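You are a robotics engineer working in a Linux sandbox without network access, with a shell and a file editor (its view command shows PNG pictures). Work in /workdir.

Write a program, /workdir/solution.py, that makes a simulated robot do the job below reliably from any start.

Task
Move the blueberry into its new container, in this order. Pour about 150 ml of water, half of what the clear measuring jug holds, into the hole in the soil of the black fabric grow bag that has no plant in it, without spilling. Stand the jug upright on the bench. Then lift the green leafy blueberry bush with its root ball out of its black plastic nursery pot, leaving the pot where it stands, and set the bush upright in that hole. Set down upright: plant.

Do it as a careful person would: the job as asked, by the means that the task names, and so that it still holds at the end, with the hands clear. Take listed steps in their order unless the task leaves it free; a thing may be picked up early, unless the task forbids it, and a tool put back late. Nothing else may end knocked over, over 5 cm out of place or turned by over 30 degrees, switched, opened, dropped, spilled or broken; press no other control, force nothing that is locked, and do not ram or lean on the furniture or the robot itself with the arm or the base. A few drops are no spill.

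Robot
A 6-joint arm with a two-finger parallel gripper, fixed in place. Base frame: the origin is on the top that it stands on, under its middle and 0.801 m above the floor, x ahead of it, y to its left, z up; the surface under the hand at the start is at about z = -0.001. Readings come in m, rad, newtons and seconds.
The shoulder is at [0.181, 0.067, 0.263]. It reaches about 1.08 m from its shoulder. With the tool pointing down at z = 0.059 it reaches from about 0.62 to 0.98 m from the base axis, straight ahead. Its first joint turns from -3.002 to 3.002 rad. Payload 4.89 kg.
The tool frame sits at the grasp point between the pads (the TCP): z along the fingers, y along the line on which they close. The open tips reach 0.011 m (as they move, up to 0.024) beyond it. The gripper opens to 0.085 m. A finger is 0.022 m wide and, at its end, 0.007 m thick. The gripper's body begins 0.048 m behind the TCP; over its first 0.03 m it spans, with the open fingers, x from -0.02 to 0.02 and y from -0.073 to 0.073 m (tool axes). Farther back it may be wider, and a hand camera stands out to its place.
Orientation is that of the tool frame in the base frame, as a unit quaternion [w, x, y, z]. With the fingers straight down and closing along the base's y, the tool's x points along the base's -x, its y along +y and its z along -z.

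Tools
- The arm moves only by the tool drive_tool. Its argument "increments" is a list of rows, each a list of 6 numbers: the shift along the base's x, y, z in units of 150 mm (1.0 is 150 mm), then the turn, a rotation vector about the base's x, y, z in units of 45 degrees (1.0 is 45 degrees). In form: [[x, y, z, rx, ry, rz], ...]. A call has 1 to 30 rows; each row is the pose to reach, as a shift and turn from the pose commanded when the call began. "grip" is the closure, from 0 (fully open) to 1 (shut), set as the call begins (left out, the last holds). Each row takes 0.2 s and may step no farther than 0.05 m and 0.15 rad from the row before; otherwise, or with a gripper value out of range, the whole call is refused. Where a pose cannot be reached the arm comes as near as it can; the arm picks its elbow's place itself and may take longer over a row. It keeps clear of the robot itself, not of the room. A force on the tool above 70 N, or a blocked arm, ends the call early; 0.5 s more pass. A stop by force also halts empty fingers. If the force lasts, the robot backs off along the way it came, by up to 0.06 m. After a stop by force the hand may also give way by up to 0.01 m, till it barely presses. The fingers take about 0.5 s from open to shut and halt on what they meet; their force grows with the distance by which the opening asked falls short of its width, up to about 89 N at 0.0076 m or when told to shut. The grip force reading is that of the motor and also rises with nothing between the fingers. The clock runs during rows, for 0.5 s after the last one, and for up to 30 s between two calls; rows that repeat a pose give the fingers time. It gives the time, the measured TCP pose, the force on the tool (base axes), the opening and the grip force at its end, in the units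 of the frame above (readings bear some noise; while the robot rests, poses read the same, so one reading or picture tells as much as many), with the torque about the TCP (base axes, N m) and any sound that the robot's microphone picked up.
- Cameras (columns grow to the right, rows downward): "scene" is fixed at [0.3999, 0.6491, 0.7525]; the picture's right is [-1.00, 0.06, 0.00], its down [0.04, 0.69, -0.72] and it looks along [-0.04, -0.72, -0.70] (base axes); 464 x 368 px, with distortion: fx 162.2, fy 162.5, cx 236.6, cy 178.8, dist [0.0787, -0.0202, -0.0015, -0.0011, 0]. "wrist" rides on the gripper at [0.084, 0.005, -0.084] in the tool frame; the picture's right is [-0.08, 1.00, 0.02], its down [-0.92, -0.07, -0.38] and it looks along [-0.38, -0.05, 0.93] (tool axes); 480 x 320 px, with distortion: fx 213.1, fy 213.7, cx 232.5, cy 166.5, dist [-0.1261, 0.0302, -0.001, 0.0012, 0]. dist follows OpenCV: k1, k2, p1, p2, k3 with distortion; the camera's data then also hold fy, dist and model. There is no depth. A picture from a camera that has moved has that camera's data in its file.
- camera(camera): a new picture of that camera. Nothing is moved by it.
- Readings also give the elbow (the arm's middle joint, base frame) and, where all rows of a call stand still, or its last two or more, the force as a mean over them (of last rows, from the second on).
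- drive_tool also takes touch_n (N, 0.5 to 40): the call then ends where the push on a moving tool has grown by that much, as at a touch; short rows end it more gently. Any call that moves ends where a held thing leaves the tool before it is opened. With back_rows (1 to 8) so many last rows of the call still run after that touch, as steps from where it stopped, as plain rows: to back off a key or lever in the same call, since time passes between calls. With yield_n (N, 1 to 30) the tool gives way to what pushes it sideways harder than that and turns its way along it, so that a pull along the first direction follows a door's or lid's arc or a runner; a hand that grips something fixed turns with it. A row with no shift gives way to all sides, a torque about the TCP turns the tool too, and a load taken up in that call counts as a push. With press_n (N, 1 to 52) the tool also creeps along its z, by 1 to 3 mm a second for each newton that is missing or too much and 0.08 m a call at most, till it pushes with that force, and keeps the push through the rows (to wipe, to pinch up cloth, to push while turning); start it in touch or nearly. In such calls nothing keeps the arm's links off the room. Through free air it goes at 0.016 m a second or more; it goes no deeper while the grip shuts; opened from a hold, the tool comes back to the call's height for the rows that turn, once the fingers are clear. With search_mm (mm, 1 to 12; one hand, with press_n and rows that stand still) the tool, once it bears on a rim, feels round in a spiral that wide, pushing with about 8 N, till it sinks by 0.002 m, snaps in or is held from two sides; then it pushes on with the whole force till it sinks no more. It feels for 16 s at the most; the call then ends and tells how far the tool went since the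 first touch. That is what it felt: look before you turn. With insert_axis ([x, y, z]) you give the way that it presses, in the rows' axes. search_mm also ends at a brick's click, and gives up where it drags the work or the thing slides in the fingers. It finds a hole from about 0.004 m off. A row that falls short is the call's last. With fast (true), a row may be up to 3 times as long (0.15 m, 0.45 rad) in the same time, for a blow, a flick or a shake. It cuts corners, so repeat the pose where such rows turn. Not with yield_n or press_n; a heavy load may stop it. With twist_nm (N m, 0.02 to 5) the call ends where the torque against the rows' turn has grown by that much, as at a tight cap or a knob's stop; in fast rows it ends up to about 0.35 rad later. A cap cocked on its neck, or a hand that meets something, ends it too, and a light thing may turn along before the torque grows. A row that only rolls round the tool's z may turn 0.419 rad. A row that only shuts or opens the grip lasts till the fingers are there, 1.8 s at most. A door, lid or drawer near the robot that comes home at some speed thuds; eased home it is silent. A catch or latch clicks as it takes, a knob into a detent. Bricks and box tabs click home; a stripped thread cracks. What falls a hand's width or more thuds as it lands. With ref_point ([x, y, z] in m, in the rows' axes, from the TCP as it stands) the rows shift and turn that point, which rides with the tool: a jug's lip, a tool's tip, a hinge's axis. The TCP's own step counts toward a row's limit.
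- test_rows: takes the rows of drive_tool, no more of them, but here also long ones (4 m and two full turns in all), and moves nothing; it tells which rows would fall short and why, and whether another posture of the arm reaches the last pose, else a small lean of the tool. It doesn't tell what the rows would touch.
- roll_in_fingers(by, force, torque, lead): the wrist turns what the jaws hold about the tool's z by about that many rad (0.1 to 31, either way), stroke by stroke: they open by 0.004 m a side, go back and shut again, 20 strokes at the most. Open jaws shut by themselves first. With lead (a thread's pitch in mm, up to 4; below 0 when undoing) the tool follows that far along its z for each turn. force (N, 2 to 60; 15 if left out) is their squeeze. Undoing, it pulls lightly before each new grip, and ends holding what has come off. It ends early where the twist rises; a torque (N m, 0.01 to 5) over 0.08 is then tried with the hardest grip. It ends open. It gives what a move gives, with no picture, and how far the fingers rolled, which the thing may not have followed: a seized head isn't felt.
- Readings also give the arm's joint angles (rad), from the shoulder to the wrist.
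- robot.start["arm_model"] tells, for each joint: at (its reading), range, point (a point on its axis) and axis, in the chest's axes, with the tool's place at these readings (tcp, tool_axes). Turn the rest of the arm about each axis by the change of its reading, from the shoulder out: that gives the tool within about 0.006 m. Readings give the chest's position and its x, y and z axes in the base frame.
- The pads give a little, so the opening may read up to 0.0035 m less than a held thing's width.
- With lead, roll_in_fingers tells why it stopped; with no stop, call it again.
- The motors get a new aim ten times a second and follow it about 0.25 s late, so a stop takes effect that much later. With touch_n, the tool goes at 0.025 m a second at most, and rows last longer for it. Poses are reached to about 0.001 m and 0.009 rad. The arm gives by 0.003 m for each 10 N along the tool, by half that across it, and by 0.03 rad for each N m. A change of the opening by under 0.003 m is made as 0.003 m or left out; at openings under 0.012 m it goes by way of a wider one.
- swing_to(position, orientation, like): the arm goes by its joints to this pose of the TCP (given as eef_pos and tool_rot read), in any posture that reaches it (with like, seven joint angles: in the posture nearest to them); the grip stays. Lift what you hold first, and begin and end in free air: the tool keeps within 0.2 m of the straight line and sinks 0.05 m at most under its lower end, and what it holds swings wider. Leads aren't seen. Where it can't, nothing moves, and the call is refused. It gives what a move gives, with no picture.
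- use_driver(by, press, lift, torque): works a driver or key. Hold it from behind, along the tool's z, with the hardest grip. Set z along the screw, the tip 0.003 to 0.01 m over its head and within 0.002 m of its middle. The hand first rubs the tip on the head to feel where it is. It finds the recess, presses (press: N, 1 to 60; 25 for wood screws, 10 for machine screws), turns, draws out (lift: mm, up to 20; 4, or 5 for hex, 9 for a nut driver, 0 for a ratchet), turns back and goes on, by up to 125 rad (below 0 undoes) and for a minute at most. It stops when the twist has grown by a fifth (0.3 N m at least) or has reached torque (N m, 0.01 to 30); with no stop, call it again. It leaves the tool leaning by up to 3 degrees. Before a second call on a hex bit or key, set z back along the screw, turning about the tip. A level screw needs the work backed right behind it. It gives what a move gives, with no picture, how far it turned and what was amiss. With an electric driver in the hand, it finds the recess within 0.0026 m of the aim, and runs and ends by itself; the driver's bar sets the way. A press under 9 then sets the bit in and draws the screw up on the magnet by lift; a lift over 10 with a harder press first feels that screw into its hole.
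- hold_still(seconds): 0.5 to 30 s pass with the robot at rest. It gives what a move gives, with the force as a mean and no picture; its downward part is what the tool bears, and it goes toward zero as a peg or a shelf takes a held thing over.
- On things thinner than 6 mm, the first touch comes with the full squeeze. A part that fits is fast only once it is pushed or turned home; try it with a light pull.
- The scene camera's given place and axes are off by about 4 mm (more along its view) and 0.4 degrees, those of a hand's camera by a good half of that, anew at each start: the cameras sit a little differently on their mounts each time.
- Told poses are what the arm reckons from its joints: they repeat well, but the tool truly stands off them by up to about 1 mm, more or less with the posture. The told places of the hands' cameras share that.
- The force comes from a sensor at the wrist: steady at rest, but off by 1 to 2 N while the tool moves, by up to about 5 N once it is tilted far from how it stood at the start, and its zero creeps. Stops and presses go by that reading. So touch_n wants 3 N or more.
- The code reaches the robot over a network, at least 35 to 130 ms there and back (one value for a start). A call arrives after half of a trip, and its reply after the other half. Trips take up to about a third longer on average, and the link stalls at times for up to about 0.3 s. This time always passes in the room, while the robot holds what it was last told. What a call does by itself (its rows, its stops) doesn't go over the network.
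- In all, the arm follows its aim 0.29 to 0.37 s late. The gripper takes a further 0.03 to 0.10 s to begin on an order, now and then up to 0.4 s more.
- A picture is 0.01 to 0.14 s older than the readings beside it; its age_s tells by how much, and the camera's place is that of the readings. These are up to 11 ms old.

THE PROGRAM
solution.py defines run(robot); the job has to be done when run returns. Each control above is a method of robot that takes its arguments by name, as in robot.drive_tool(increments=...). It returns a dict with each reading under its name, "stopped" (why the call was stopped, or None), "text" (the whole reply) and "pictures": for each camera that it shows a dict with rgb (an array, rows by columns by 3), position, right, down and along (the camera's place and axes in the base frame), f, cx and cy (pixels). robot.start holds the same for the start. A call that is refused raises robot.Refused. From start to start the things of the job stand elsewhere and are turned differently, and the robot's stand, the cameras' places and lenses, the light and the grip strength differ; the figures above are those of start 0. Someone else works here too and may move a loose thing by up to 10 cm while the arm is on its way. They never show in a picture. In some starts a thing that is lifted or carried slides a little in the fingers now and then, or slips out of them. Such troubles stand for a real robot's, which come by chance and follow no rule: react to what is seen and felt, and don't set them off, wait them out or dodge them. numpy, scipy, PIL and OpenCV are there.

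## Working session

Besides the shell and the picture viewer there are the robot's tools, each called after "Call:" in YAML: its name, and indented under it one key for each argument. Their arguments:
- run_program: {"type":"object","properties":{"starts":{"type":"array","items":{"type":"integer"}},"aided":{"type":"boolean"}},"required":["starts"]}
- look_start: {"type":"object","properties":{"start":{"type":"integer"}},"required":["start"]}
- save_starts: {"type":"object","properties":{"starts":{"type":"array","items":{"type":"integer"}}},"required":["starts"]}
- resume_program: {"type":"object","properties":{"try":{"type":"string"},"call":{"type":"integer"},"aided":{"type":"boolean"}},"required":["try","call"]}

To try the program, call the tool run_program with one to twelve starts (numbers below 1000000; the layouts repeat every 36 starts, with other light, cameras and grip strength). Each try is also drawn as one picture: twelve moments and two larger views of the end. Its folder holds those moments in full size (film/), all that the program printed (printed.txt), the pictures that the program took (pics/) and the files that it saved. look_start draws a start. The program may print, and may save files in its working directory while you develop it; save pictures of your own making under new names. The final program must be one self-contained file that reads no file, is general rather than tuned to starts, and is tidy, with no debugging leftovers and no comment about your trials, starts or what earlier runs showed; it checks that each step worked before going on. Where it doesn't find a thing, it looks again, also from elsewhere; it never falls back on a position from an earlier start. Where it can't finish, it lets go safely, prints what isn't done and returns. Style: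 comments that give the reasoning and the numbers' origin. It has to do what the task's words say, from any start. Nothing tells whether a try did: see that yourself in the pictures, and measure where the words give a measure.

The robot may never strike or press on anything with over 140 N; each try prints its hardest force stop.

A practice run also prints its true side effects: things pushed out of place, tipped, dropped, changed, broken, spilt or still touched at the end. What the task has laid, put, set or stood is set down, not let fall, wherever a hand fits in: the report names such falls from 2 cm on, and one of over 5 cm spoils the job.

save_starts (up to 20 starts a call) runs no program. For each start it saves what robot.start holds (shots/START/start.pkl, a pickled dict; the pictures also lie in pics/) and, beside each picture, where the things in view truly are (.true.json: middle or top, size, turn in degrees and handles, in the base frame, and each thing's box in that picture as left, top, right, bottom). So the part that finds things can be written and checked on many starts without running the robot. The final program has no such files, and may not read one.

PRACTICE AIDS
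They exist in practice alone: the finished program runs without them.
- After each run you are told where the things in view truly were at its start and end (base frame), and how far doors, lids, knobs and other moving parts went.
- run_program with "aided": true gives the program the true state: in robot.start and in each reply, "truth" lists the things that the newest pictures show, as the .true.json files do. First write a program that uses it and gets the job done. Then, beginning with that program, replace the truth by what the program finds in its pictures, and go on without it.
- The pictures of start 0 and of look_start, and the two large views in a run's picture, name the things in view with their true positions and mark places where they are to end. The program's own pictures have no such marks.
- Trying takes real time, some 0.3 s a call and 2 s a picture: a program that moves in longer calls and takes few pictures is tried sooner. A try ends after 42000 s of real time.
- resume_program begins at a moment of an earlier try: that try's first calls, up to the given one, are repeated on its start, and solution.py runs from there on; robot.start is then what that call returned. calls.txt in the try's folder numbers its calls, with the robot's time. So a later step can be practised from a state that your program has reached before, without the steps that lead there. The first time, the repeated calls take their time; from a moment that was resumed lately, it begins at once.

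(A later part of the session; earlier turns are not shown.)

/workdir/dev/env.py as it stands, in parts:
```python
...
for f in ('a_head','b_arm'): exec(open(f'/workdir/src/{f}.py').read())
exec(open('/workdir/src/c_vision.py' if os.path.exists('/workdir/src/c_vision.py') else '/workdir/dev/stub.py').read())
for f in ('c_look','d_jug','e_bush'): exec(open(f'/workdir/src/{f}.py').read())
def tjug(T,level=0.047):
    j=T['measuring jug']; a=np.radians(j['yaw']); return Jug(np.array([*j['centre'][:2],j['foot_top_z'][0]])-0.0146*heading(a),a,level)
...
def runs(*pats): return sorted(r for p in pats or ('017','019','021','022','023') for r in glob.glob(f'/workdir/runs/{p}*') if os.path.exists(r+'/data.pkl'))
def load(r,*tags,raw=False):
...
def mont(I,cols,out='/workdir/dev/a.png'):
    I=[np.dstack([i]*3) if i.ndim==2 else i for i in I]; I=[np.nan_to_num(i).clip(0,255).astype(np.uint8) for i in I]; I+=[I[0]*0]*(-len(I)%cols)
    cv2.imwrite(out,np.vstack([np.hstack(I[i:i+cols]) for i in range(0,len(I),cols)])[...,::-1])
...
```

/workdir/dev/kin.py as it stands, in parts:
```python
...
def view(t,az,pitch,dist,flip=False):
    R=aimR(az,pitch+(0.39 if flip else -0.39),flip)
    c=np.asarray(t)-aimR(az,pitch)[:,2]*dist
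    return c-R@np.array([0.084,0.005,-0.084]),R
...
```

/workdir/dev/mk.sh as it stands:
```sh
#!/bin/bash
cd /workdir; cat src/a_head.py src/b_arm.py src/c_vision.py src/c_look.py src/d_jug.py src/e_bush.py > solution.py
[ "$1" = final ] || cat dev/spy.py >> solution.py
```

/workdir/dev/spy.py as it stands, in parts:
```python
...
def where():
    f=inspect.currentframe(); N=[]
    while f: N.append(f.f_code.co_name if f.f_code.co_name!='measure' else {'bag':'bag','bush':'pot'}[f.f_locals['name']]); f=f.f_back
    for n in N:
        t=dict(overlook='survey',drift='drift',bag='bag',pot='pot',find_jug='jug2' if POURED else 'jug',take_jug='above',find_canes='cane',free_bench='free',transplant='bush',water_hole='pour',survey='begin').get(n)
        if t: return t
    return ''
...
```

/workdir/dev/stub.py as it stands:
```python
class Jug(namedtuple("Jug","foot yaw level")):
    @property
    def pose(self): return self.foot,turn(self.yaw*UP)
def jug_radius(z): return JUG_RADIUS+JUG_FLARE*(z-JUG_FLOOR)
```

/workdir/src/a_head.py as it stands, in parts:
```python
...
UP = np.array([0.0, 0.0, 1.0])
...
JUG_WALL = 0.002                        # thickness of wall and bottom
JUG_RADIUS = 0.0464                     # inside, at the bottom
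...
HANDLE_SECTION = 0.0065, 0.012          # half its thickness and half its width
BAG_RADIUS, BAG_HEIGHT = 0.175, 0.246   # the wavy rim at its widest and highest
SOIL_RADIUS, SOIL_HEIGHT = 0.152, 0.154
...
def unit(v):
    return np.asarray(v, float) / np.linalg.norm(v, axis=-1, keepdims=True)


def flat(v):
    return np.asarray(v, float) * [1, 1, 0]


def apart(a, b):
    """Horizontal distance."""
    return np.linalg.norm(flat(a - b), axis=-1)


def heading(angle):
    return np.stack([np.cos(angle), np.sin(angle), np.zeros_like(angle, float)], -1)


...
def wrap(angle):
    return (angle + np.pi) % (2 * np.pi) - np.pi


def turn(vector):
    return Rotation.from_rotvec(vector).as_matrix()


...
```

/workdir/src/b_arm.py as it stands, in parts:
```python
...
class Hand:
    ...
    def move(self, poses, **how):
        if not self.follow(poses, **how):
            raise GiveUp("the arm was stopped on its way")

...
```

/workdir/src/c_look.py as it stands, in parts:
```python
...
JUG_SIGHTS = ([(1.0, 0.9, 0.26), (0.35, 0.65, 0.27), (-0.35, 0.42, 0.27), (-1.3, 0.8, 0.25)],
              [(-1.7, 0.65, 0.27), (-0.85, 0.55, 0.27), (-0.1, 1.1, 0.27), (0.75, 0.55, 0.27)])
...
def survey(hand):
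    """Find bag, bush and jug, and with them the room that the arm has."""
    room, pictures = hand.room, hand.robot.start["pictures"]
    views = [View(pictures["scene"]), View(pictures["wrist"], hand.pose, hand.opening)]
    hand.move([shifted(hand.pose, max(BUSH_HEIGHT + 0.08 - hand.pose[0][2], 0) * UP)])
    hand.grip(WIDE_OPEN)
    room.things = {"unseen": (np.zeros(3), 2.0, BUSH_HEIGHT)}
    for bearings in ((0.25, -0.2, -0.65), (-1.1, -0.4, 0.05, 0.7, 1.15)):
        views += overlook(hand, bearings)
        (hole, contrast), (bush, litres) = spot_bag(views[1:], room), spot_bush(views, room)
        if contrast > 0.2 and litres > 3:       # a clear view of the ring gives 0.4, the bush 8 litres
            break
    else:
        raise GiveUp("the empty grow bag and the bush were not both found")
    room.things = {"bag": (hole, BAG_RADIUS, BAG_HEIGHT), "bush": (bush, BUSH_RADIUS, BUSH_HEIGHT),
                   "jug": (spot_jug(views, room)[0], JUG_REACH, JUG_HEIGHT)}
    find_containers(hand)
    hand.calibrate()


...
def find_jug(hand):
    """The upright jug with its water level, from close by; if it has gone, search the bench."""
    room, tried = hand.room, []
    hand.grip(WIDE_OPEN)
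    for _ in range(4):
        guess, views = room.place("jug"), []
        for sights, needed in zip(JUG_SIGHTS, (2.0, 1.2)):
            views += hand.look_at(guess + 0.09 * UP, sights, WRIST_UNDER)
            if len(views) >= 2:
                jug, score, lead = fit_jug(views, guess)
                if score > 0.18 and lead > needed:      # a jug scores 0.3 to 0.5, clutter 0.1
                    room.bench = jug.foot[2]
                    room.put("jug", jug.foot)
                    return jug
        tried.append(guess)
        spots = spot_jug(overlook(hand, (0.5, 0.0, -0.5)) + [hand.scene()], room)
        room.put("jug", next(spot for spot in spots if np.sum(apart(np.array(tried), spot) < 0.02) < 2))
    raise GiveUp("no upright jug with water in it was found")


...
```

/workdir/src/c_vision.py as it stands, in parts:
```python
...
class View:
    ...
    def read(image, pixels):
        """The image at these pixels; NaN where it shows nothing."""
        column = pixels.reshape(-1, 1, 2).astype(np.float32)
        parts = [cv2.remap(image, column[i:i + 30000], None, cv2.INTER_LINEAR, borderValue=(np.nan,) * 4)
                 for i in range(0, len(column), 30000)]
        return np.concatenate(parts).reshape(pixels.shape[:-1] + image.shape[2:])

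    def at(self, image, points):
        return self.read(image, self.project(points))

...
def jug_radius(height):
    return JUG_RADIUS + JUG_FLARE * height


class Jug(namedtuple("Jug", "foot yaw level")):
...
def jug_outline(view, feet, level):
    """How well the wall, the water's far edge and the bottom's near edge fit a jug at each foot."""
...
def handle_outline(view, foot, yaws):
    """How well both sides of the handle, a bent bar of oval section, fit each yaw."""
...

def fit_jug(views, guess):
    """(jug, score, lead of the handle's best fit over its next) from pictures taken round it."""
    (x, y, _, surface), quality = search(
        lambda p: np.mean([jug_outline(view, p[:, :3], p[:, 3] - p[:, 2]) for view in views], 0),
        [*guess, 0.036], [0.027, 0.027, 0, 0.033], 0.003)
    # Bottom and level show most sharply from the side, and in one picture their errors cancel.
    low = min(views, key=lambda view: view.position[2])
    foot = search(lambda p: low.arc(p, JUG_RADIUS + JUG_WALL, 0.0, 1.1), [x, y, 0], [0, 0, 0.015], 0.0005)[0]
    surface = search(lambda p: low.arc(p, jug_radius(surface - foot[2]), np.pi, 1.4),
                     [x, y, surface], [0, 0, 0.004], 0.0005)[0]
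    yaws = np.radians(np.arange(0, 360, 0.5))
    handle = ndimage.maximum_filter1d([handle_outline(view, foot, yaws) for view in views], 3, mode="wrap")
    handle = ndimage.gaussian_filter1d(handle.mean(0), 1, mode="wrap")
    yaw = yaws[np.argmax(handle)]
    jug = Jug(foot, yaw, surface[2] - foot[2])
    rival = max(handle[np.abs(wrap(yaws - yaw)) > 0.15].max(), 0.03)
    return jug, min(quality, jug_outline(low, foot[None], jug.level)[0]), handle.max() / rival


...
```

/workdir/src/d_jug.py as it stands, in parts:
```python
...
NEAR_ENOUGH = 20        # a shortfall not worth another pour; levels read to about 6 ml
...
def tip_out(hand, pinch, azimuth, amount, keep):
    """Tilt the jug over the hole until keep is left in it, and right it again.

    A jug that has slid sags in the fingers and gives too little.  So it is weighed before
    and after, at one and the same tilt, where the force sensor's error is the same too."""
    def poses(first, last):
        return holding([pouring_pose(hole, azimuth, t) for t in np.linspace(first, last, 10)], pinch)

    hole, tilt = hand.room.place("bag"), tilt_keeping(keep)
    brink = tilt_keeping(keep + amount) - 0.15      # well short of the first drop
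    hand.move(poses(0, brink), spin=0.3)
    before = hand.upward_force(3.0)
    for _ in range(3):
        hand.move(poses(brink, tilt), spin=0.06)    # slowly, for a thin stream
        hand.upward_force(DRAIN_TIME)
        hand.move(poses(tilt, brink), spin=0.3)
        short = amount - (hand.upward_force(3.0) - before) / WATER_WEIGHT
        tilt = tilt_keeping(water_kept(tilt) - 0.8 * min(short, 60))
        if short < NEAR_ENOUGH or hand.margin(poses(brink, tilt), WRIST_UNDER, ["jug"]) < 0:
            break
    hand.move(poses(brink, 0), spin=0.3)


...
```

View /workdir/dev/a.png

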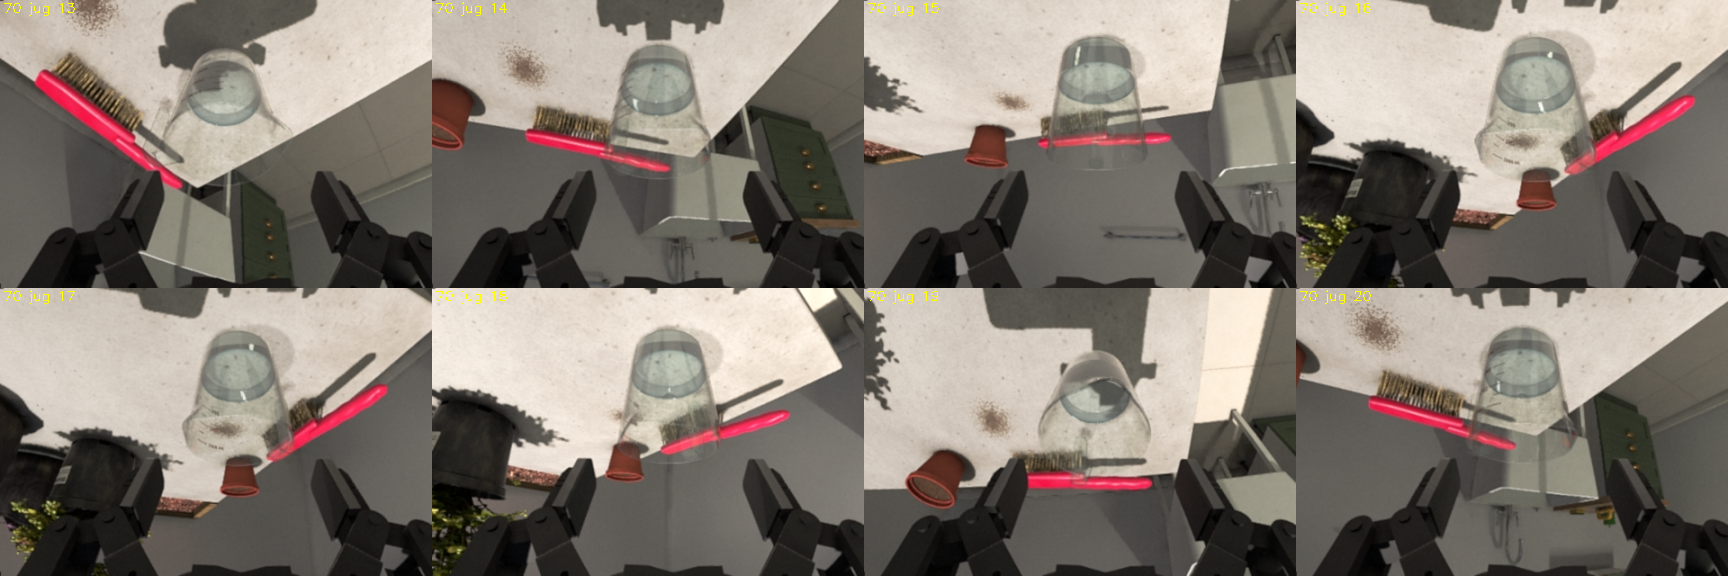

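```bash
cd /workdir && cat > dev/t28.py <<'E'
exec(open('/workdir/dev/env.py').read())
# cache jug sets: views + fitted foot + true yaw
S=[]
for r in runs():
    for tag in ('jug','jug2'):
        V=[v for v in load(r,tag) if v.pose]
        if len(V)<3: continue
        for i in range(0,min(len(V),16),8):
            W=V[i:i+8]; t=tjug(W[-1].T)
            j,s,l=fit_jug(W[:4],flat(t.foot))
            S.append((r[-11:]+tag,W,j,t)); print(r[-11:],tag,len(W),(j.foot-t.foot)*1000,round(np.degrees(wrap(j.yaw-t.yaw)),1),round(j.water),round(s,2),round(l,2))
for s in S:
    for v in s[1]: v.T=None
pickle.dump([(n,[v.__dict__ for v in W],tuple(j),tuple(t)) for n,W,j,t in S],open('/workdir/dev/jugsets.pkl','wb'))
E
time python dev/t28.py; ls -la dev/jugsets.pkl
```

```text
/017_start0 jug 4 [-0.375  0.375  0.375] 0.5 308 0.36 1.01
/017_start0 jug2 4 [ 0.375  0.    -0.125] 0.0 230 0.29 1.17
017_start10 jug 4 [ 0.    -1.125  0.563] 0.0 294 0.47 8.18
017_start10 jug2 4 [ 0.    -0.75   1.687] 0.5 202 0.46 5.82
/017_start3 jug 8 [-3.     4.5    2.125] 46.0 295 0.42 4.33
/017_start3 jug2 3 [-0.75   1.875  3.75 ] 0.0 201 0.43 5.33
019_start37 jug 4 [ 0.75   0.375 -0.437] 0.5 307 0.37 3.64
019_start37 jug2 4 [ 0.     0.    -0.063] 0.5 243 0.34 5.01
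019_start38 jug 4 [-0.375 -0.375  1.438] 0.0 288 0.52 2.28
019_start38 jug2 4 [-0.375  0.375  1.75 ] 0.5 167 0.49 4.15
019_start40 jug 4 [-3.375 -0.375  4.125] 0.5 287 0.33 4.52
019_start40 jug2 4 [-1.875 -0.75   2.25 ] 0.0 195 0.31 3.51
019_start41 jug 4 [-0.75   0.375  0.25 ] 0.5 298 0.34 3.09
019_start41 jug2 4 [-0.75  -0.375  0.875] -0.5 146 0.33 2.89
019_start42 jug 4 [-0.75  -1.125 -0.75 ] 0.0 294 0.35 3.58
019_start42 jug2 4 [-1.125 -1.125 -1.375] 0.0 194 0.35 3.1
019_start43 jug 4 [1.5   1.875 1.   ] 0.5 302 0.34 3.5
019_start43 jug2 4 [3.   3.   0.25] 2.0 172 0.31 3.24
019_start44 jug 7 [-5.25  -4.125 -6.875] 16.5 371 0.0 1.09
019_start44 jug2 4 [-0.75  -0.375  1.375] 0.5 162 0.34 3.46
019_start45 jug 4 [-1.875  1.5    1.938] 0.5 289 0.51 3.03
019_start45 jug2 4 [-2.25   2.25   2.562] 0.5 127 0.52 3.1
019_start46 jug 4 [ 0.    -0.375  0.938] 0.0 295 0.38 5.0
019_start46 jug2 4 [0.375 0.    1.125] 0.5 180 0.37 5.19
019_start47 jug 4 [-0.75   1.125  0.625] 0.0 300 0.32 2.56
019_start47 jug2 4 [0.  1.5 0. ] 0.0 191 0.33 2.99
019_start48 jug 4 [ 0.    -0.375  1.688] 0.5 292 0.54 2.46
019_start48 jug2 4 [ 0.    -1.125  2.062] 0.0 163 0.51 1.97
019_start49 jug 4 [0.375 0.    0.25 ] 0.0 299 0.41 5.3
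019_start49 jug2 4 [-0.375 -0.375  1.625] 0.0 206 0.41 3.9
021_start42 jug 4 [-0.75  -1.125 -0.375] 0.0 291 0.37 3.84
021_start42 jug2 4 [-1.5  -0.75 -0.25] 0.0 176 0.36 2.77
021_start50 jug 4 [-0.75  -0.375  0.188] -0.5 296 0.33 3.43
021_start50 jug2 4 [-1.125 -0.75  -0.063] 0.0 219 0.35 5.18
021_start51 jug 4 [-0.375  0.75  -0.125] -0.5 299 0.38 5.63
021_start51 jug2 4 [-0.375  0.75  -0.375] 0.0 210 0.38 7.11
021_start52 jug 4 [ 0.    -1.875 -0.125] -0.5 303 0.36 4.15
021_start52 jug2 4 [-0.375 -1.125  0.563] 0.0 229 0.33 4.75
021_start53 jug 4 [-1.125  0.     3.062] 0.0 291 0.5 5.41
021_start53 jug2 4 [-1.5   0.75  4.25] -0.5 153 0.46 4.76
021_start54 jug 4 [1.125 0.    1.313] 0.5 300 0.41 3.95
021_start54 jug2 4 [ 0.375 -0.375  1.062] 0.5 228 0.39 4.57
021_start55 jug 4 [ 0.    -0.75   0.125] -0.5 296 0.47 4.88
021_start55 jug2 4 [ 0.    -0.375  0.375] -1.0 177 0.45 2.47
021_start56 jug 4 [0.75  0.375 0.812] -0.5 298 0.31 5.03
021_start56 jug2 4 [-3.375  1.5    5.438] 0.5 179 0.29 4.23
021_start57 jug 4 [-0.75  -0.375 -0.125] -0.5 307 0.31 4.15
021_start57 jug2 4 [-0.375  0.     0.563] 0.0 189 0.32 2.95
021_start58 jug 4 [-1.125 -1.5    1.688] 0.0 297 0.46 6.22
021_start58 jug2 4 [-1.5   -0.375  2.375] -0.5 180 0.45 4.99
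021_start59 jug 4 [ 0.375 -0.75   1.25 ] 0.0 300 0.37 1.53
021_start59 jug2 4 [ 1.125 -0.375  1.062] 0.5 228 0.36 1.81
021_start60 jug 4 [0.    0.375 1.5  ] -0.5 296 0.37 4.53
021_start60 jug2 4 [-1.125  0.75   2.125] 0.0 130 0.35 6.58
022_start61 jug 4 [-1.125 -0.375  3.625] 0.5 292 0.47 2.73
022_start61 jug2 4 [-0.75  -0.375  3.875] 1.0 115 0.47 4.84
022_start70 jug 8 [ 0.     0.75  -1.812] 49.0 302 0.39 1.13
022_start70 jug 8 [-0.375  0.75  -1.562] -1.0 299 0.41 1.04
-rw-r--r-- 1 agent agent 1020404134 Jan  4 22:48 dev/jugsets.pkl
real	0m40.302s
user	0m35.306s
sys	0m4.654s
```

```bash
cd /workdir && rm dev/jugsets.pkl && cat >> dev/env.py <<'E'
def jugsets(*pats):
    for r in runs(*pats):
        V=[v for v in load(r,'jug','jug2') if v.pose and 'measuring jug' in v.T]; G=[]
        for v in V:
            t=tjug(v.T)
            if G and len(G[-1])<8 and G[-1][-1].tag==v.tag and apart(tjug(G[-1][-1].T).foot,t.foot)<0.003: G[-1].append(v)
            else: G.append([v])
        for W in G:
            if len(W)>=3: yield r[-11:]+' '+W[0].tag,W,tjug(W[0].T)
E
cat > dev/t28.py <<'E'
exec(open('/workdir/dev/env.py').read())
A=np.radians(np.arange(-180,180,0.5)); Z=np.arange(0.155,0,-0.0005)
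acc={k:[] for k in ('near','far')}; top=[]
for n,W,t in jugsets():
    j,s,l=fit_jug(W[:4],flat(t.foot))
    P=j.foot+(jug_radius(Z)+JUG_WALL)[:,None,None]*heading(A+t.yaw)+Z[:,None,None]*UP
    g=np.arange(-0.11,0.11,0.0005); Q=j.foot+(np.dstack([*np.meshgrid(g,-g),np.full((len(g),)*2,0.144)]))@turn(t.yaw*UP).T
    for v in W:
        hp=v.colour-cv2.GaussianBlur(np.nan_to_num(v.colour),(0,0),3); hp=np.clip(hp,-0.1,0.1)
        im=v.at(hp,P); c=np.sum(unit(flat(v.position-P))*heading(A+t.yaw),-1)
        acc['near'].append(np.where((c>0.4)[...,None],im,np.nan).astype(np.float16)); acc['far'].append(np.where((c<-0.4)[...,None],im,np.nan).astype(np.float16))
        top.append(v.at(hp,Q).astype(np.float16))
I=[128+3000*np.nanmean(np.array(acc[k],np.float32),0) for k in acc]
T=128+6000*np.nanmean(np.array(top,np.float32),0)
mont([np.hstack([np.vstack(I),cv2.resize(T,(620,620))])],1)
E
time python dev/t28.py
```

```text
real	0m51.306s
user	0m47.293s
sys	0m3.680s
```

View /workdir/dev/a.png

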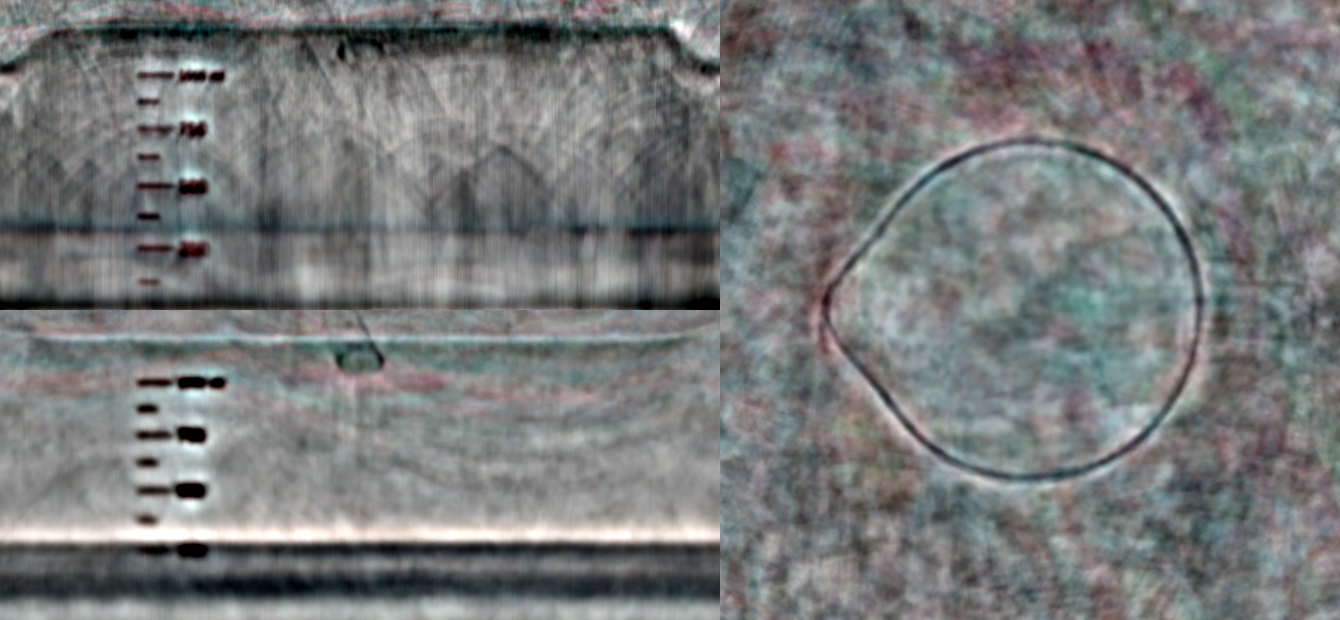

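```bash
cd /workdir && cat > dev/t29.py <<'E'
exec(open('/workdir/dev/env.py').read())
MARKS=np.array([16,33,48,63,77.5,91.5,105,118])/1000
yaws=np.radians(np.arange(0,360,0.5))
def grad(view,foot,w,s,dr=0.0015,dz=0.0055,cut=0.3):
    tone=view.colour@np.float32(w)
    def wall(z): return view.at(tone,foot+(jug_radius(z)+JUG_WALL+dr)[:,None,None]*heading(yaws)+z[:,None,None]*UP)
    mid=wall(MARKS); ink=np.nan_to_num(np.tanh(np.minimum(wall(MARKS+dz)-mid,wall(MARKS-dz)-mid).clip(0)/s))
    c=unit(flat(view.position-foot-0.055*heading(yaws)))*heading(yaws)
    ink*=np.abs(c.sum(1))>cut
    def span(a,b): return np.mean([np.roll(ink,-k,1) for k in range(2*a,2*b)],0)
    return span(-111,-101).mean(0)/2+span(-101,-77)[1::2].mean(0)/2-span(-123,-113).mean(0)/2-span(-99,-77)[::2].mean(0)/4-span(-75,-65)[:-1].mean(0)/4
def lead(sc,t):
    y=yaws[np.argmax(sc)]; return '%6.1f %4.2f %4.1f'%(np.degrees(wrap(y-t.yaw)),sc.max(),sc.max()/max(sc[np.abs(wrap(yaws-y))>0.2].max(),0.03))
for n,W,t in jugsets():
  for U in ([W[:4],W] if len(W)>4 else [W]):
    j,s,l=fit_jug(U,flat(t.foot))
    h=ndimage.maximum_filter1d([handle_outline(view, j.foot, yaws) for view in U], 3, mode="wrap"); h=ndimage.gaussian_filter1d(h.mean(0), 1, mode="wrap")
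    G=[np.mean([grad(v,j.foot,w,s) for v in U],0) for w,s in (([0,.5,.5],0.05),([-.5,.75,.75],0.05))]
    print(n,len(U),'|',lead(h,t),'|',*[lead(g,t)+' |' for g in G],lead(h+G[0],t))
E
time python dev/t29.py
```

```text
/017_start0 jug 4 |    0.5 0.12  1.0 |   -1.0 0.24  2.2 |   -0.5 0.26  2.5 |    0.5 0.36  1.8
/017_start0 jug2 4 |    0.0 0.11  1.2 |    0.0 0.23  2.2 |   -0.5 0.27  2.4 |    0.0 0.34  1.8
017_start10 jug 4 |    0.0 0.36  8.2 |    0.5 0.44  2.3 |    0.5 0.45  2.5 |    0.0 0.80  4.2
017_start10 jug2 4 |    0.5 0.31  5.8 |    0.5 0.39  2.4 |    1.0 0.42  2.5 |    0.5 0.71  3.5
/017_start3 jug 4 |    0.0 0.23  4.5 |    0.0 0.17  2.3 |   -0.5 0.18  2.5 |    0.0 0.40  4.0
/017_start3 jug 4 |    0.0 0.33  5.0 |   -1.0 0.32  3.5 |   -1.0 0.34  3.8 |    0.0 0.64  5.1
/017_start3 jug2 3 |    0.0 0.39  5.3 |    1.0 0.28  3.7 |    1.0 0.29  4.0 |    0.0 0.67  6.6
019_start37 jug 4 |    0.5 0.26  3.6 |    1.0 0.29  2.8 |    1.0 0.30  2.8 |    0.5 0.54  4.6
019_start37 jug2 4 |    0.5 0.31  5.0 |    1.0 0.27  3.6 |    1.0 0.28  3.8 |    0.5 0.58  4.5
019_start38 jug 4 |    0.0 0.32  2.3 |    0.0 0.17  2.5 |    0.0 0.18  2.8 |    0.0 0.48  3.7
019_start38 jug2 4 |    0.5 0.30  4.1 |    0.5 0.21  2.7 |    1.0 0.22  2.6 |    0.5 0.51  4.3
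019_start40 jug 4 |    0.5 0.32  4.5 |    1.0 0.13  2.1 |    0.5 0.14  2.3 |    0.5 0.45  5.6
019_start40 jug2 4 |    0.0 0.32  3.5 |   -0.5 0.26  3.6 |   -0.5 0.27  3.3 |   -0.5 0.57  4.3
019_start41 jug 4 |    0.5 0.19  3.1 |    0.0 0.30  2.6 |    0.0 0.31  2.8 |    0.5 0.49  3.2
019_start41 jug2 4 |   -0.5 0.17  2.9 |   -1.0 0.39  3.6 |   -0.5 0.38  3.6 |   -0.5 0.57  4.8
019_start42 jug 4 |    0.0 0.30  3.6 |    1.0 0.18  2.5 |    1.0 0.19  2.4 |    0.0 0.47  3.9
019_start42 jug2 4 |    0.0 0.26  3.1 |    0.0 0.19  3.2 |    0.0 0.19  3.0 |    0.0 0.44  5.6
019_start43 jug 4 |    0.5 0.26  3.5 |    0.5 0.32  3.6 |    0.5 0.33  3.7 |    0.5 0.59  5.0
019_start43 jug2 4 |    2.0 0.21  3.2 |    1.0 0.21  2.0 |    1.0 0.22  2.0 |    2.0 0.42  2.8
019_start44 jug 3 |    0.5 0.29  3.9 |   -1.0 0.25  2.7 |   -1.0 0.28  2.5 |    0.5 0.53  3.2
019_start44 jug 4 |    0.0 0.35  5.9 |    1.0 0.20  2.5 |    1.0 0.21  2.6 |    0.0 0.55  4.1
019_start44 jug2 4 |    0.5 0.32  3.8 |    0.0 0.24  3.3 |    0.5 0.25  3.4 |    0.5 0.56  4.1
019_start45 jug 4 |    0.5 0.26  3.0 |   -0.5 0.27  2.7 |    0.0 0.28  2.8 |    0.5 0.53  3.8
019_start45 jug2 4 |    0.5 0.28  3.1 |    1.0 0.20  3.3 |    1.0 0.21  3.5 |    0.5 0.48  4.6
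019_start46 jug 4 |    0.0 0.35  5.0 |    0.0 0.53  3.4 |    0.0 0.55  3.4 |    0.0 0.88  5.7
019_start46 jug2 4 |    0.5 0.36  5.2 |    0.5 0.60  4.1 |    0.5 0.61  4.4 |    0.5 0.95  6.5
019_start47 jug 4 |    0.0 0.20  2.6 |    0.5 0.16  1.9 |    0.5 0.17  2.0 |    0.0 0.36  2.6
019_start47 jug2 4 |    0.0 0.24  3.0 |    0.0 0.14  3.4 |    0.0 0.16  3.3 |    0.0 0.38  6.6
019_start48 jug 4 |    0.5 0.17  2.5 |   -1.0 0.34  3.8 |   -1.0 0.34  4.2 |    0.0 0.51  4.1
019_start48 jug2 4 |    0.0 0.15  2.0 |    0.0 0.29  2.4 |    0.0 0.30  2.5 |    0.0 0.44  3.4
019_start49 jug 4 |    0.0 0.29  5.3 |    1.5 0.26  2.0 |    1.0 0.26  2.2 |    0.0 0.55  3.4
019_start49 jug2 4 |    0.0 0.29  3.9 |    1.0 0.26  2.2 |    0.5 0.28  2.3 |    0.0 0.54  3.9
021_start42 jug 4 |    0.0 0.27  3.8 |    1.5 0.19  2.8 |    1.5 0.20  3.0 |    0.0 0.46  4.0
021_start42 jug2 4 |    0.0 0.23  2.8 |   -0.5 0.18  3.1 |    0.0 0.19  3.1 |    0.0 0.41  4.2
021_start50 jug 4 |   -0.5 0.22  3.4 |    0.0 0.37  4.1 |    0.0 0.38  4.4 |   -0.5 0.60  4.7
021_start50 jug2 4 |    0.0 0.27  5.2 |    0.0 0.33  4.0 |    0.0 0.33  4.1 |    0.0 0.60  6.3
021_start51 jug 4 |   -0.5 0.37  5.6 |   -0.5 0.36  2.6 |   -0.5 0.36  2.6 |   -0.5 0.73  5.1
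021_start51 jug2 4 |    0.0 0.34  7.1 |   -0.5 0.39  3.1 |   -0.5 0.41  3.0 |    0.0 0.74  4.9
021_start52 jug 4 |   -0.5 0.27  4.1 |    0.5 0.36  3.0 |    0.5 0.37  3.1 |   -0.5 0.62  5.4
021_start52 jug2 4 |    0.0 0.32  4.8 |    0.5 0.33  3.3 |    0.0 0.34  3.3 |    0.0 0.64  6.4
021_start53 jug 4 |    0.0 0.34  5.4 |    0.0 0.14  1.5 |    0.0 0.15  1.6 |    0.0 0.48  4.6
021_start53 jug2 4 |   -0.5 0.26  4.8 |    4.0 0.12  1.2 |    3.5 0.12  1.2 |   -0.5 0.37  3.1
021_start54 jug 4 |    0.5 0.27  3.9 |   -0.5 0.42  3.0 |   -1.0 0.43  3.4 |    0.5 0.69  4.8
021_start54 jug2 4 |    0.5 0.32  4.6 |    0.0 0.39  5.1 |    0.0 0.39  4.7 |    0.5 0.71  6.8
021_start55 jug 4 |   -0.5 0.33  4.9 |   -0.5 0.49  3.2 |   -0.5 0.50  3.0 |   -0.5 0.82  6.6
021_start55 jug2 4 |   -1.0 0.35  2.5 |   -1.0 0.51  3.2 |   -1.0 0.52  3.0 |   -1.0 0.86  3.2
021_start56 jug 4 |   -0.5 0.26  5.0 |    0.5 0.23  3.1 |    0.5 0.24  3.1 |   -0.5 0.49  5.0
021_start56 jug2 4 |    0.5 0.21  4.2 |   -0.5 0.11  2.4 |   -0.5 0.12  2.4 |    0.5 0.32  4.2
021_start57 jug 4 |   -0.5 0.26  4.1 |    0.5 0.15  1.3 |    0.5 0.16  1.6 |   -0.5 0.41  3.7
021_start57 jug2 4 |    0.0 0.22  2.9 |    0.0 0.14  2.6 |    0.0 0.15  2.5 |    0.0 0.36  4.9
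021_start58 jug 4 |    0.0 0.40  6.2 |    0.5 0.30  1.6 |    0.5 0.31  1.6 |    0.0 0.70  3.3
021_start58 jug2 4 |   -0.5 0.33  5.0 |    0.0 0.32  2.7 |    0.0 0.33  2.4 |   -0.5 0.65  4.3
021_start59 jug 4 |    0.0 0.16  1.5 |   -1.0 0.33  2.5 |   -1.0 0.35  2.5 |    0.0 0.48  3.1
021_start59 jug2 4 |    0.5 0.12  1.8 |    0.0 0.34  4.4 |    0.0 0.39  3.8 |    0.5 0.47  4.6
021_start60 jug 4 |   -0.5 0.33  4.5 |    0.0 0.27  2.6 |    0.0 0.27  2.6 |   -0.5 0.59  4.3
021_start60 jug2 4 |    0.0 0.35  6.6 |   -0.5 0.23  3.0 |   -1.0 0.24  2.9 |    0.0 0.58  4.4
022_start61 jug 4 |    0.5 0.29  2.7 |    0.0 0.37  3.1 |    0.0 0.39  3.0 |    0.5 0.65  3.8
022_start61 jug2 4 |    1.0 0.25  4.8 |    0.0 0.29  3.2 |    0.0 0.31  2.8 |    1.0 0.53  4.7
022_start70 jug 4 |   49.0 0.05  1.1 |    0.5 0.36  3.1 |    0.5 0.37  3.2 |   -0.5 0.38  3.2
022_start70 jug 8 |    6.0 0.05  1.0 |    0.5 0.38  3.1 |    0.5 0.40  3.1 |   -0.5 0.40  3.1
022_start70 jug 4 |   -1.0 0.06  1.0 |    0.5 0.27  3.0 |    0.5 0.28  2.9 |   -1.0 0.32  2.8
022_start70 jug 8 |   -1.0 0.04  1.1 |    0.0 0.31  3.4 |    0.0 0.33  3.4 |   -0.5 0.35  3.1
real	0m39.017s
user	0m38.796s
sys	0m0.309s
```

```bash
cd /workdir && python - <<'E'
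import re
def sub(f,a,b):
    s=open(f).read(); assert s.count(a)==1,(f,a); open(f,'w').write(s.replace(a,b))
sub('src/a_head.py','BAG_RADIUS, BAG_HEIGHT =','''SCALE_MARKS = np.array([16, 33, 48, 63, 77.5, 91.5, 105, 118]) / 1000     # printed on the wall
BAG_RADIUS, BAG_HEIGHT =''')
sub('src/c_vision.py','''def fit_jug(views, guess):
    """(jug, score, lead of the handle's best fit over its next) from pictures taken round it."""''','''def printed_scale(view, foot, yaws):
    """How well the red scale on the wall fits each yaw; these go evenly once round."""
    tone = view.colour @ np.float32([-0.5, 0.75, 0.75])
    heights = (SCALE_MARKS + [[0], [0.0055], [-0.0055]])[..., None, None]
    on, over, under = view.at(tone, foot + (jug_radius(heights) + 0.0035) * heading(yaws) + heights * UP)
    ink = np.nan_to_num(np.tanh(np.maximum(np.minimum(over, under) - on, 0) / 0.05))
    sight = unit(flat(view.position - foot) - JUG_RADIUS * heading(yaws))
    ink *= np.abs(np.sum(sight * heading(yaws), 1)) > 0.3       # edge-on, the wall tells nothing

    def inked(marks, first, last):
        steps = range(first * len(yaws) // 360, last * len(yaws) // 360)
        return np.mean([np.roll(ink[marks].mean(0), -step) for step in steps], 0)

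    # In degrees from the handle: all marks begin at -111; every second one runs on into its number.
    every, short, long = slice(None), slice(0, None, 2), slice(1, None, 2)
    blank = inked(every, -123, -113) + (inked(short, -99, -77) + inked(slice(-1), -75, -65)) / 2
    return (inked(every, -111, -101) + inked(long, -101, -77) - blank) / 2


def fit_jug(views, guess):
    """(jug, score, lead of the best yaw over its next) from pictures taken round it."""''')
sub('src/c_vision.py','''    handle = ndimage.gaussian_filter1d(handle.mean(0), 1, mode="wrap")
    yaw = yaws[np.argmax(handle)]
    jug = Jug(foot, yaw, surface[2] - foot[2])
    rival = max(handle[np.abs(wrap(yaws - yaw)) > 0.15].max(), 0.03)
    return jug, min(quality, jug_outline(low, foot[None], jug.level)[0]), handle.max() / rival
''','''    fits = np.mean([printed_scale(view, foot, yaws) for view in views] + handle, 0)
    fits = ndimage.gaussian_filter1d(fits, 1, mode="wrap")
    jug = Jug(foot, yaws[np.argmax(fits)], surface[2] - foot[2])
    rival = max(fits[np.abs(wrap(yaws - jug.yaw)) > 0.2].max(), 0.03)
    return jug, min(quality, jug_outline(low, foot[None], jug.level)[0]), fits.max() / rival
''')
sub('src/c_look.py',"if contrast > 0.2 and litres > 3:       # a clear view of the ring gives 0.4, the bush 8 litres","if contrast > 0.12 and litres > 3:      # other dark places give 0.08 at most; the bush, 8 litres")
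E
sed -i 's/^    fits = np.mean(\[printed_scale(view, foot, yaws) for view in views\] + handle, 0)/    fits = np.mean(handle + [printed_scale(view, foot, yaws) for view in views], 0)/' src/c_vision.py
cat > dev/t30.py <<'E'
exec(open('/workdir/dev/env.py').read())
R=[]
for n,W,t in jugsets(*sys.argv[1:]):
    j,s,l=fit_jug(W[:4],flat(t.foot)); R.append([np.degrees(wrap(j.yaw-t.yaw)),s,l])
R=np.array(R); print(R.min(0),R.max(0),np.sort(R[:,2])[:6])
E
python dev/t30.py; grep -v '^  ' runs/022_start61/log.txt; grep pour runs/022_start61/log.txt | cut -c1-200
```

```text
[-1.     0.292  1.891] [2.    0.538 7.349] [1.891 2.048 2.752 2.835 2.888 3.007]
SPOT_BAG (array([ 0.3938, -0.275 ,  0.    ]), np.float32(0.22422127))
SPOT_BUSH (array([ 0.7073, -0.4676,  0.    ]), np.float64(8.376000000000001))
SPOT_JUG [ 0.926 -0.099  0.   ]
FIT_HOLE (array([ 0.4063, -0.2812,  0.    ]), np.float32(0.4360234))
FIT_POT (array([ 0.728 , -0.4811,  0.    ]), np.float64(0.3066708659055206))
CAMERA_ERROR [ 0.0001 -0.0018  0.004 ]
FIT_JUG (array([ 0.9144, -0.1035,  0.0006]), 244, 292, array([0.47, 2.69]), 4)
JUG_UNMOVED True
TAKE_JUG True
TIP_OUT (-90, 148, 69.9, [-304, -178, -151])
FIT_JUG (array([ 0.914 , -0.1032,  0.0006]), 244, 116, array([0.46, 4.89]), 4)
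FIT_HOLE (array([ 0.4031, -0.2812,  0.0006]), np.float32(0.45653552))
FIT_POT (array([ 0.7253, -0.4796,  0.0006]), np.float64(0.28037479015451366))
SPOT_CANES (9, [[-31, -46], [-49, 20], [31, -55], [-35, -19], [64, -56], [29, 18], [0, 60]])
TAKE_CANE 0.39
LOWER_BUSH True
CROWN_SHARE 0.4548683
CROWN_SHARE 0.8554825
   pour drive 67.5 [0.8639, -0.0786, 0.1591] [-0.4, 0.2, -5.5] 0.0053 91.0 {} ([0.907, -0.115, 0.12], -117.0, 0)   
   pour drive 72.3 [0.5908, -0.0895, 0.4052] [-0.2, -0.4, -5.6] 0.0053 90.6 {} ([0.605, -0.144, 0.366], -152.0, 0)   
   pour drive 76.1 [0.325, -0.2105, 0.4057] [-0.1, 0.0, -5.0] 0.0053 91.0 {} ([0.301, -0.262, 0.367], 169.0, 0)   
   pour drive 80.7 [0.3274, -0.2113, 0.3757] [-1.5, 0.6, -3.0] 0.0053 90.4 {} ([0.279, -0.259, 0.364], 169.0, 53)   
   pour hold_ 84.3 [0.3271, -0.2112, 0.3755] [-0.9, 0.55, -2.98] 0.0053 90.5 {} ([0.279, -0.259, 0.364], 169.0, 53)   
   pour drive 89.1 [0.336, -0.2128, 0.3595] [-1.1, 1.1, -1.7] 0.0053 90.7 {} ([0.286, -0.26, 0.356], 169.0, 65)   
   pour drive 91.4 [0.3401, -0.2139, 0.3531] [-1.0, 0.7, -1.3] 0.0053 90.5 {} ([0.29, -0.261, 0.353], 168.0, 70)   
   pour hold_ 96.0 [0.34, -0.2139, 0.3532] [-1.22, 0.74, -0.73] 0.0053 90.7 {} ([0.29, -0.261, 0.353], 168.0, 70)   
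   pour drive 98.8 [0.3267, -0.2112, 0.375] [-1.0, 0.6, -1.7] 0.0053 91.0 {} ([0.279, -0.259, 0.364], 169.0, 53)   
   pour hold_ 102.3 [0.3268, -0.2112, 0.3751] [-0.97, 0.51, -1.75] 0.0053 90.8 {} ([0.279, -0.259, 0.364], 169.0, 53)   
   pour drive 107.1 [0.3362, -0.213, 0.3586] [-1.2, 0.9, -0.5] 0.0053 91.1 {} ([0.287, -0.26, 0.356], 168.0, 66)   
   pour drive 109.4 [0.342, -0.2137, 0.3509] [-1.6, 1.0, -0.5] 0.0053 90.7 {} ([0.292, -0.261, 0.352], 169.0, 71)   
   pour hold_ 114.0 [0.342, -0.2137, 0.351] [-1.34, 0.85, -0.57] 0.0053 90.1 {} ([0.292, -0.261, 0.352], 169.0, 71)   
   pour drive 116.7 [0.327, -0.2113, 0.3753] [-1.1, 0.2, -1.6] 0.0053 90.4 {} ([0.279, -0.259, 0.364], 169.0, 53)   
   pour hold_ 120.4 [0.327, -0.2114, 0.3752] [-0.95, 0.29, -1.48] 0.0053 91.2 {} ([0.279, -0.259, 0.364], 169.0, 53)   
   pour drive 124.9 [0.3252, -0.2109, 0.406] [-0.7, 0.0, -3.0] 0.0053 91.0 {} ([0.302, -0.263, 0.367], 169.0, 1)   
   pour drive 129.7 [0.6743, -0.0785, 0.3526] [-0.3, -0.1, -2.9] 0.0053 90.6 {} ([0.697, -0.13, 0.313], -142.0, 1)   
   pour drive 133.4 [0.8647, -0.0789, 0.159] [-0.4, -0.5, -3.3] 0.0053 90.7 {} ([0.908, -0.115, 0.12], -117.0, 1)   
   pour drive 134.3 [0.8647, -0.079, 0.1593] [-0.59, -0.22, -3.3] 0.0053 90.7 {} ([0.908, -0.115, 0.12], -117.0, 1)   
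   pour hold_ 135.9 [0.8647, -0.079, 0.1593] [-0.59, -0.18, -3.3] 0.0053 90.4 {} ([0.908, -0.115, 0.12], -117.0, 1)   
   pour drive 139.6 [0.8646, -0.0793, 0.1095] [-0.2, -0.4, -1.3] 0.0053 91.0 {'touch_n': 5.0} ([0.908, -0.116, 0.07], -117.0, 1) 16: the force on the tool changed b  
   pour drive 140.6 [0.8646, -0.0793, 0.1095] [-0.2, -0.1, 0.1] 0.0053 90.8 {} ([0.908, -0.116, 0.07], -117.0, 1)   
   pour hold_ 142.1 [0.8645, -0.0792, 0.1095] [-0.38, -0.18, 0.4] 0.0053 90.0 {} ([0.908, -0.116, 0.07], -117.0, 1)   
   pour drive 143.4 [0.8644, -0.0792, 0.1085] [-0.48, -0.13, 0.38] 0.0399 0.5 {'grip': 0.529} ([0.908, -0.116, 0.07], -117.0, 0)   
   pour drive 145.2 [0.8645, -0.0792, 0.1829] [-0.8, -0.3, -0.2] 0.0399 0.8 {} ([0.908, -0.116, 0.07], -117.0, 0)   
```

```bash
cd /workdir && python - <<'E'
def sub(f,a,b):
    s=open(f).read(); assert s.count(a)==1,(f,a); open(f,'w').write(s.replace(a,b))
sub('src/c_look.py',"zip(JUG_SIGHTS, (2.0, 1.2))","zip(JUG_SIGHTS, (1.8, 1.3))")
sub('src/d_jug.py','''        hand.move(poses(tilt, brink), spin=0.3)
''','''        hand.move(poses(tilt, brink - 0.2) + poses(brink - 0.2, brink), spin=0.3)
''')
sub('src/d_jug.py',"if short < NEAR_ENOUGH or","if short < 35 or")
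E
dev/mk.sh
```

```text
(no output)
```

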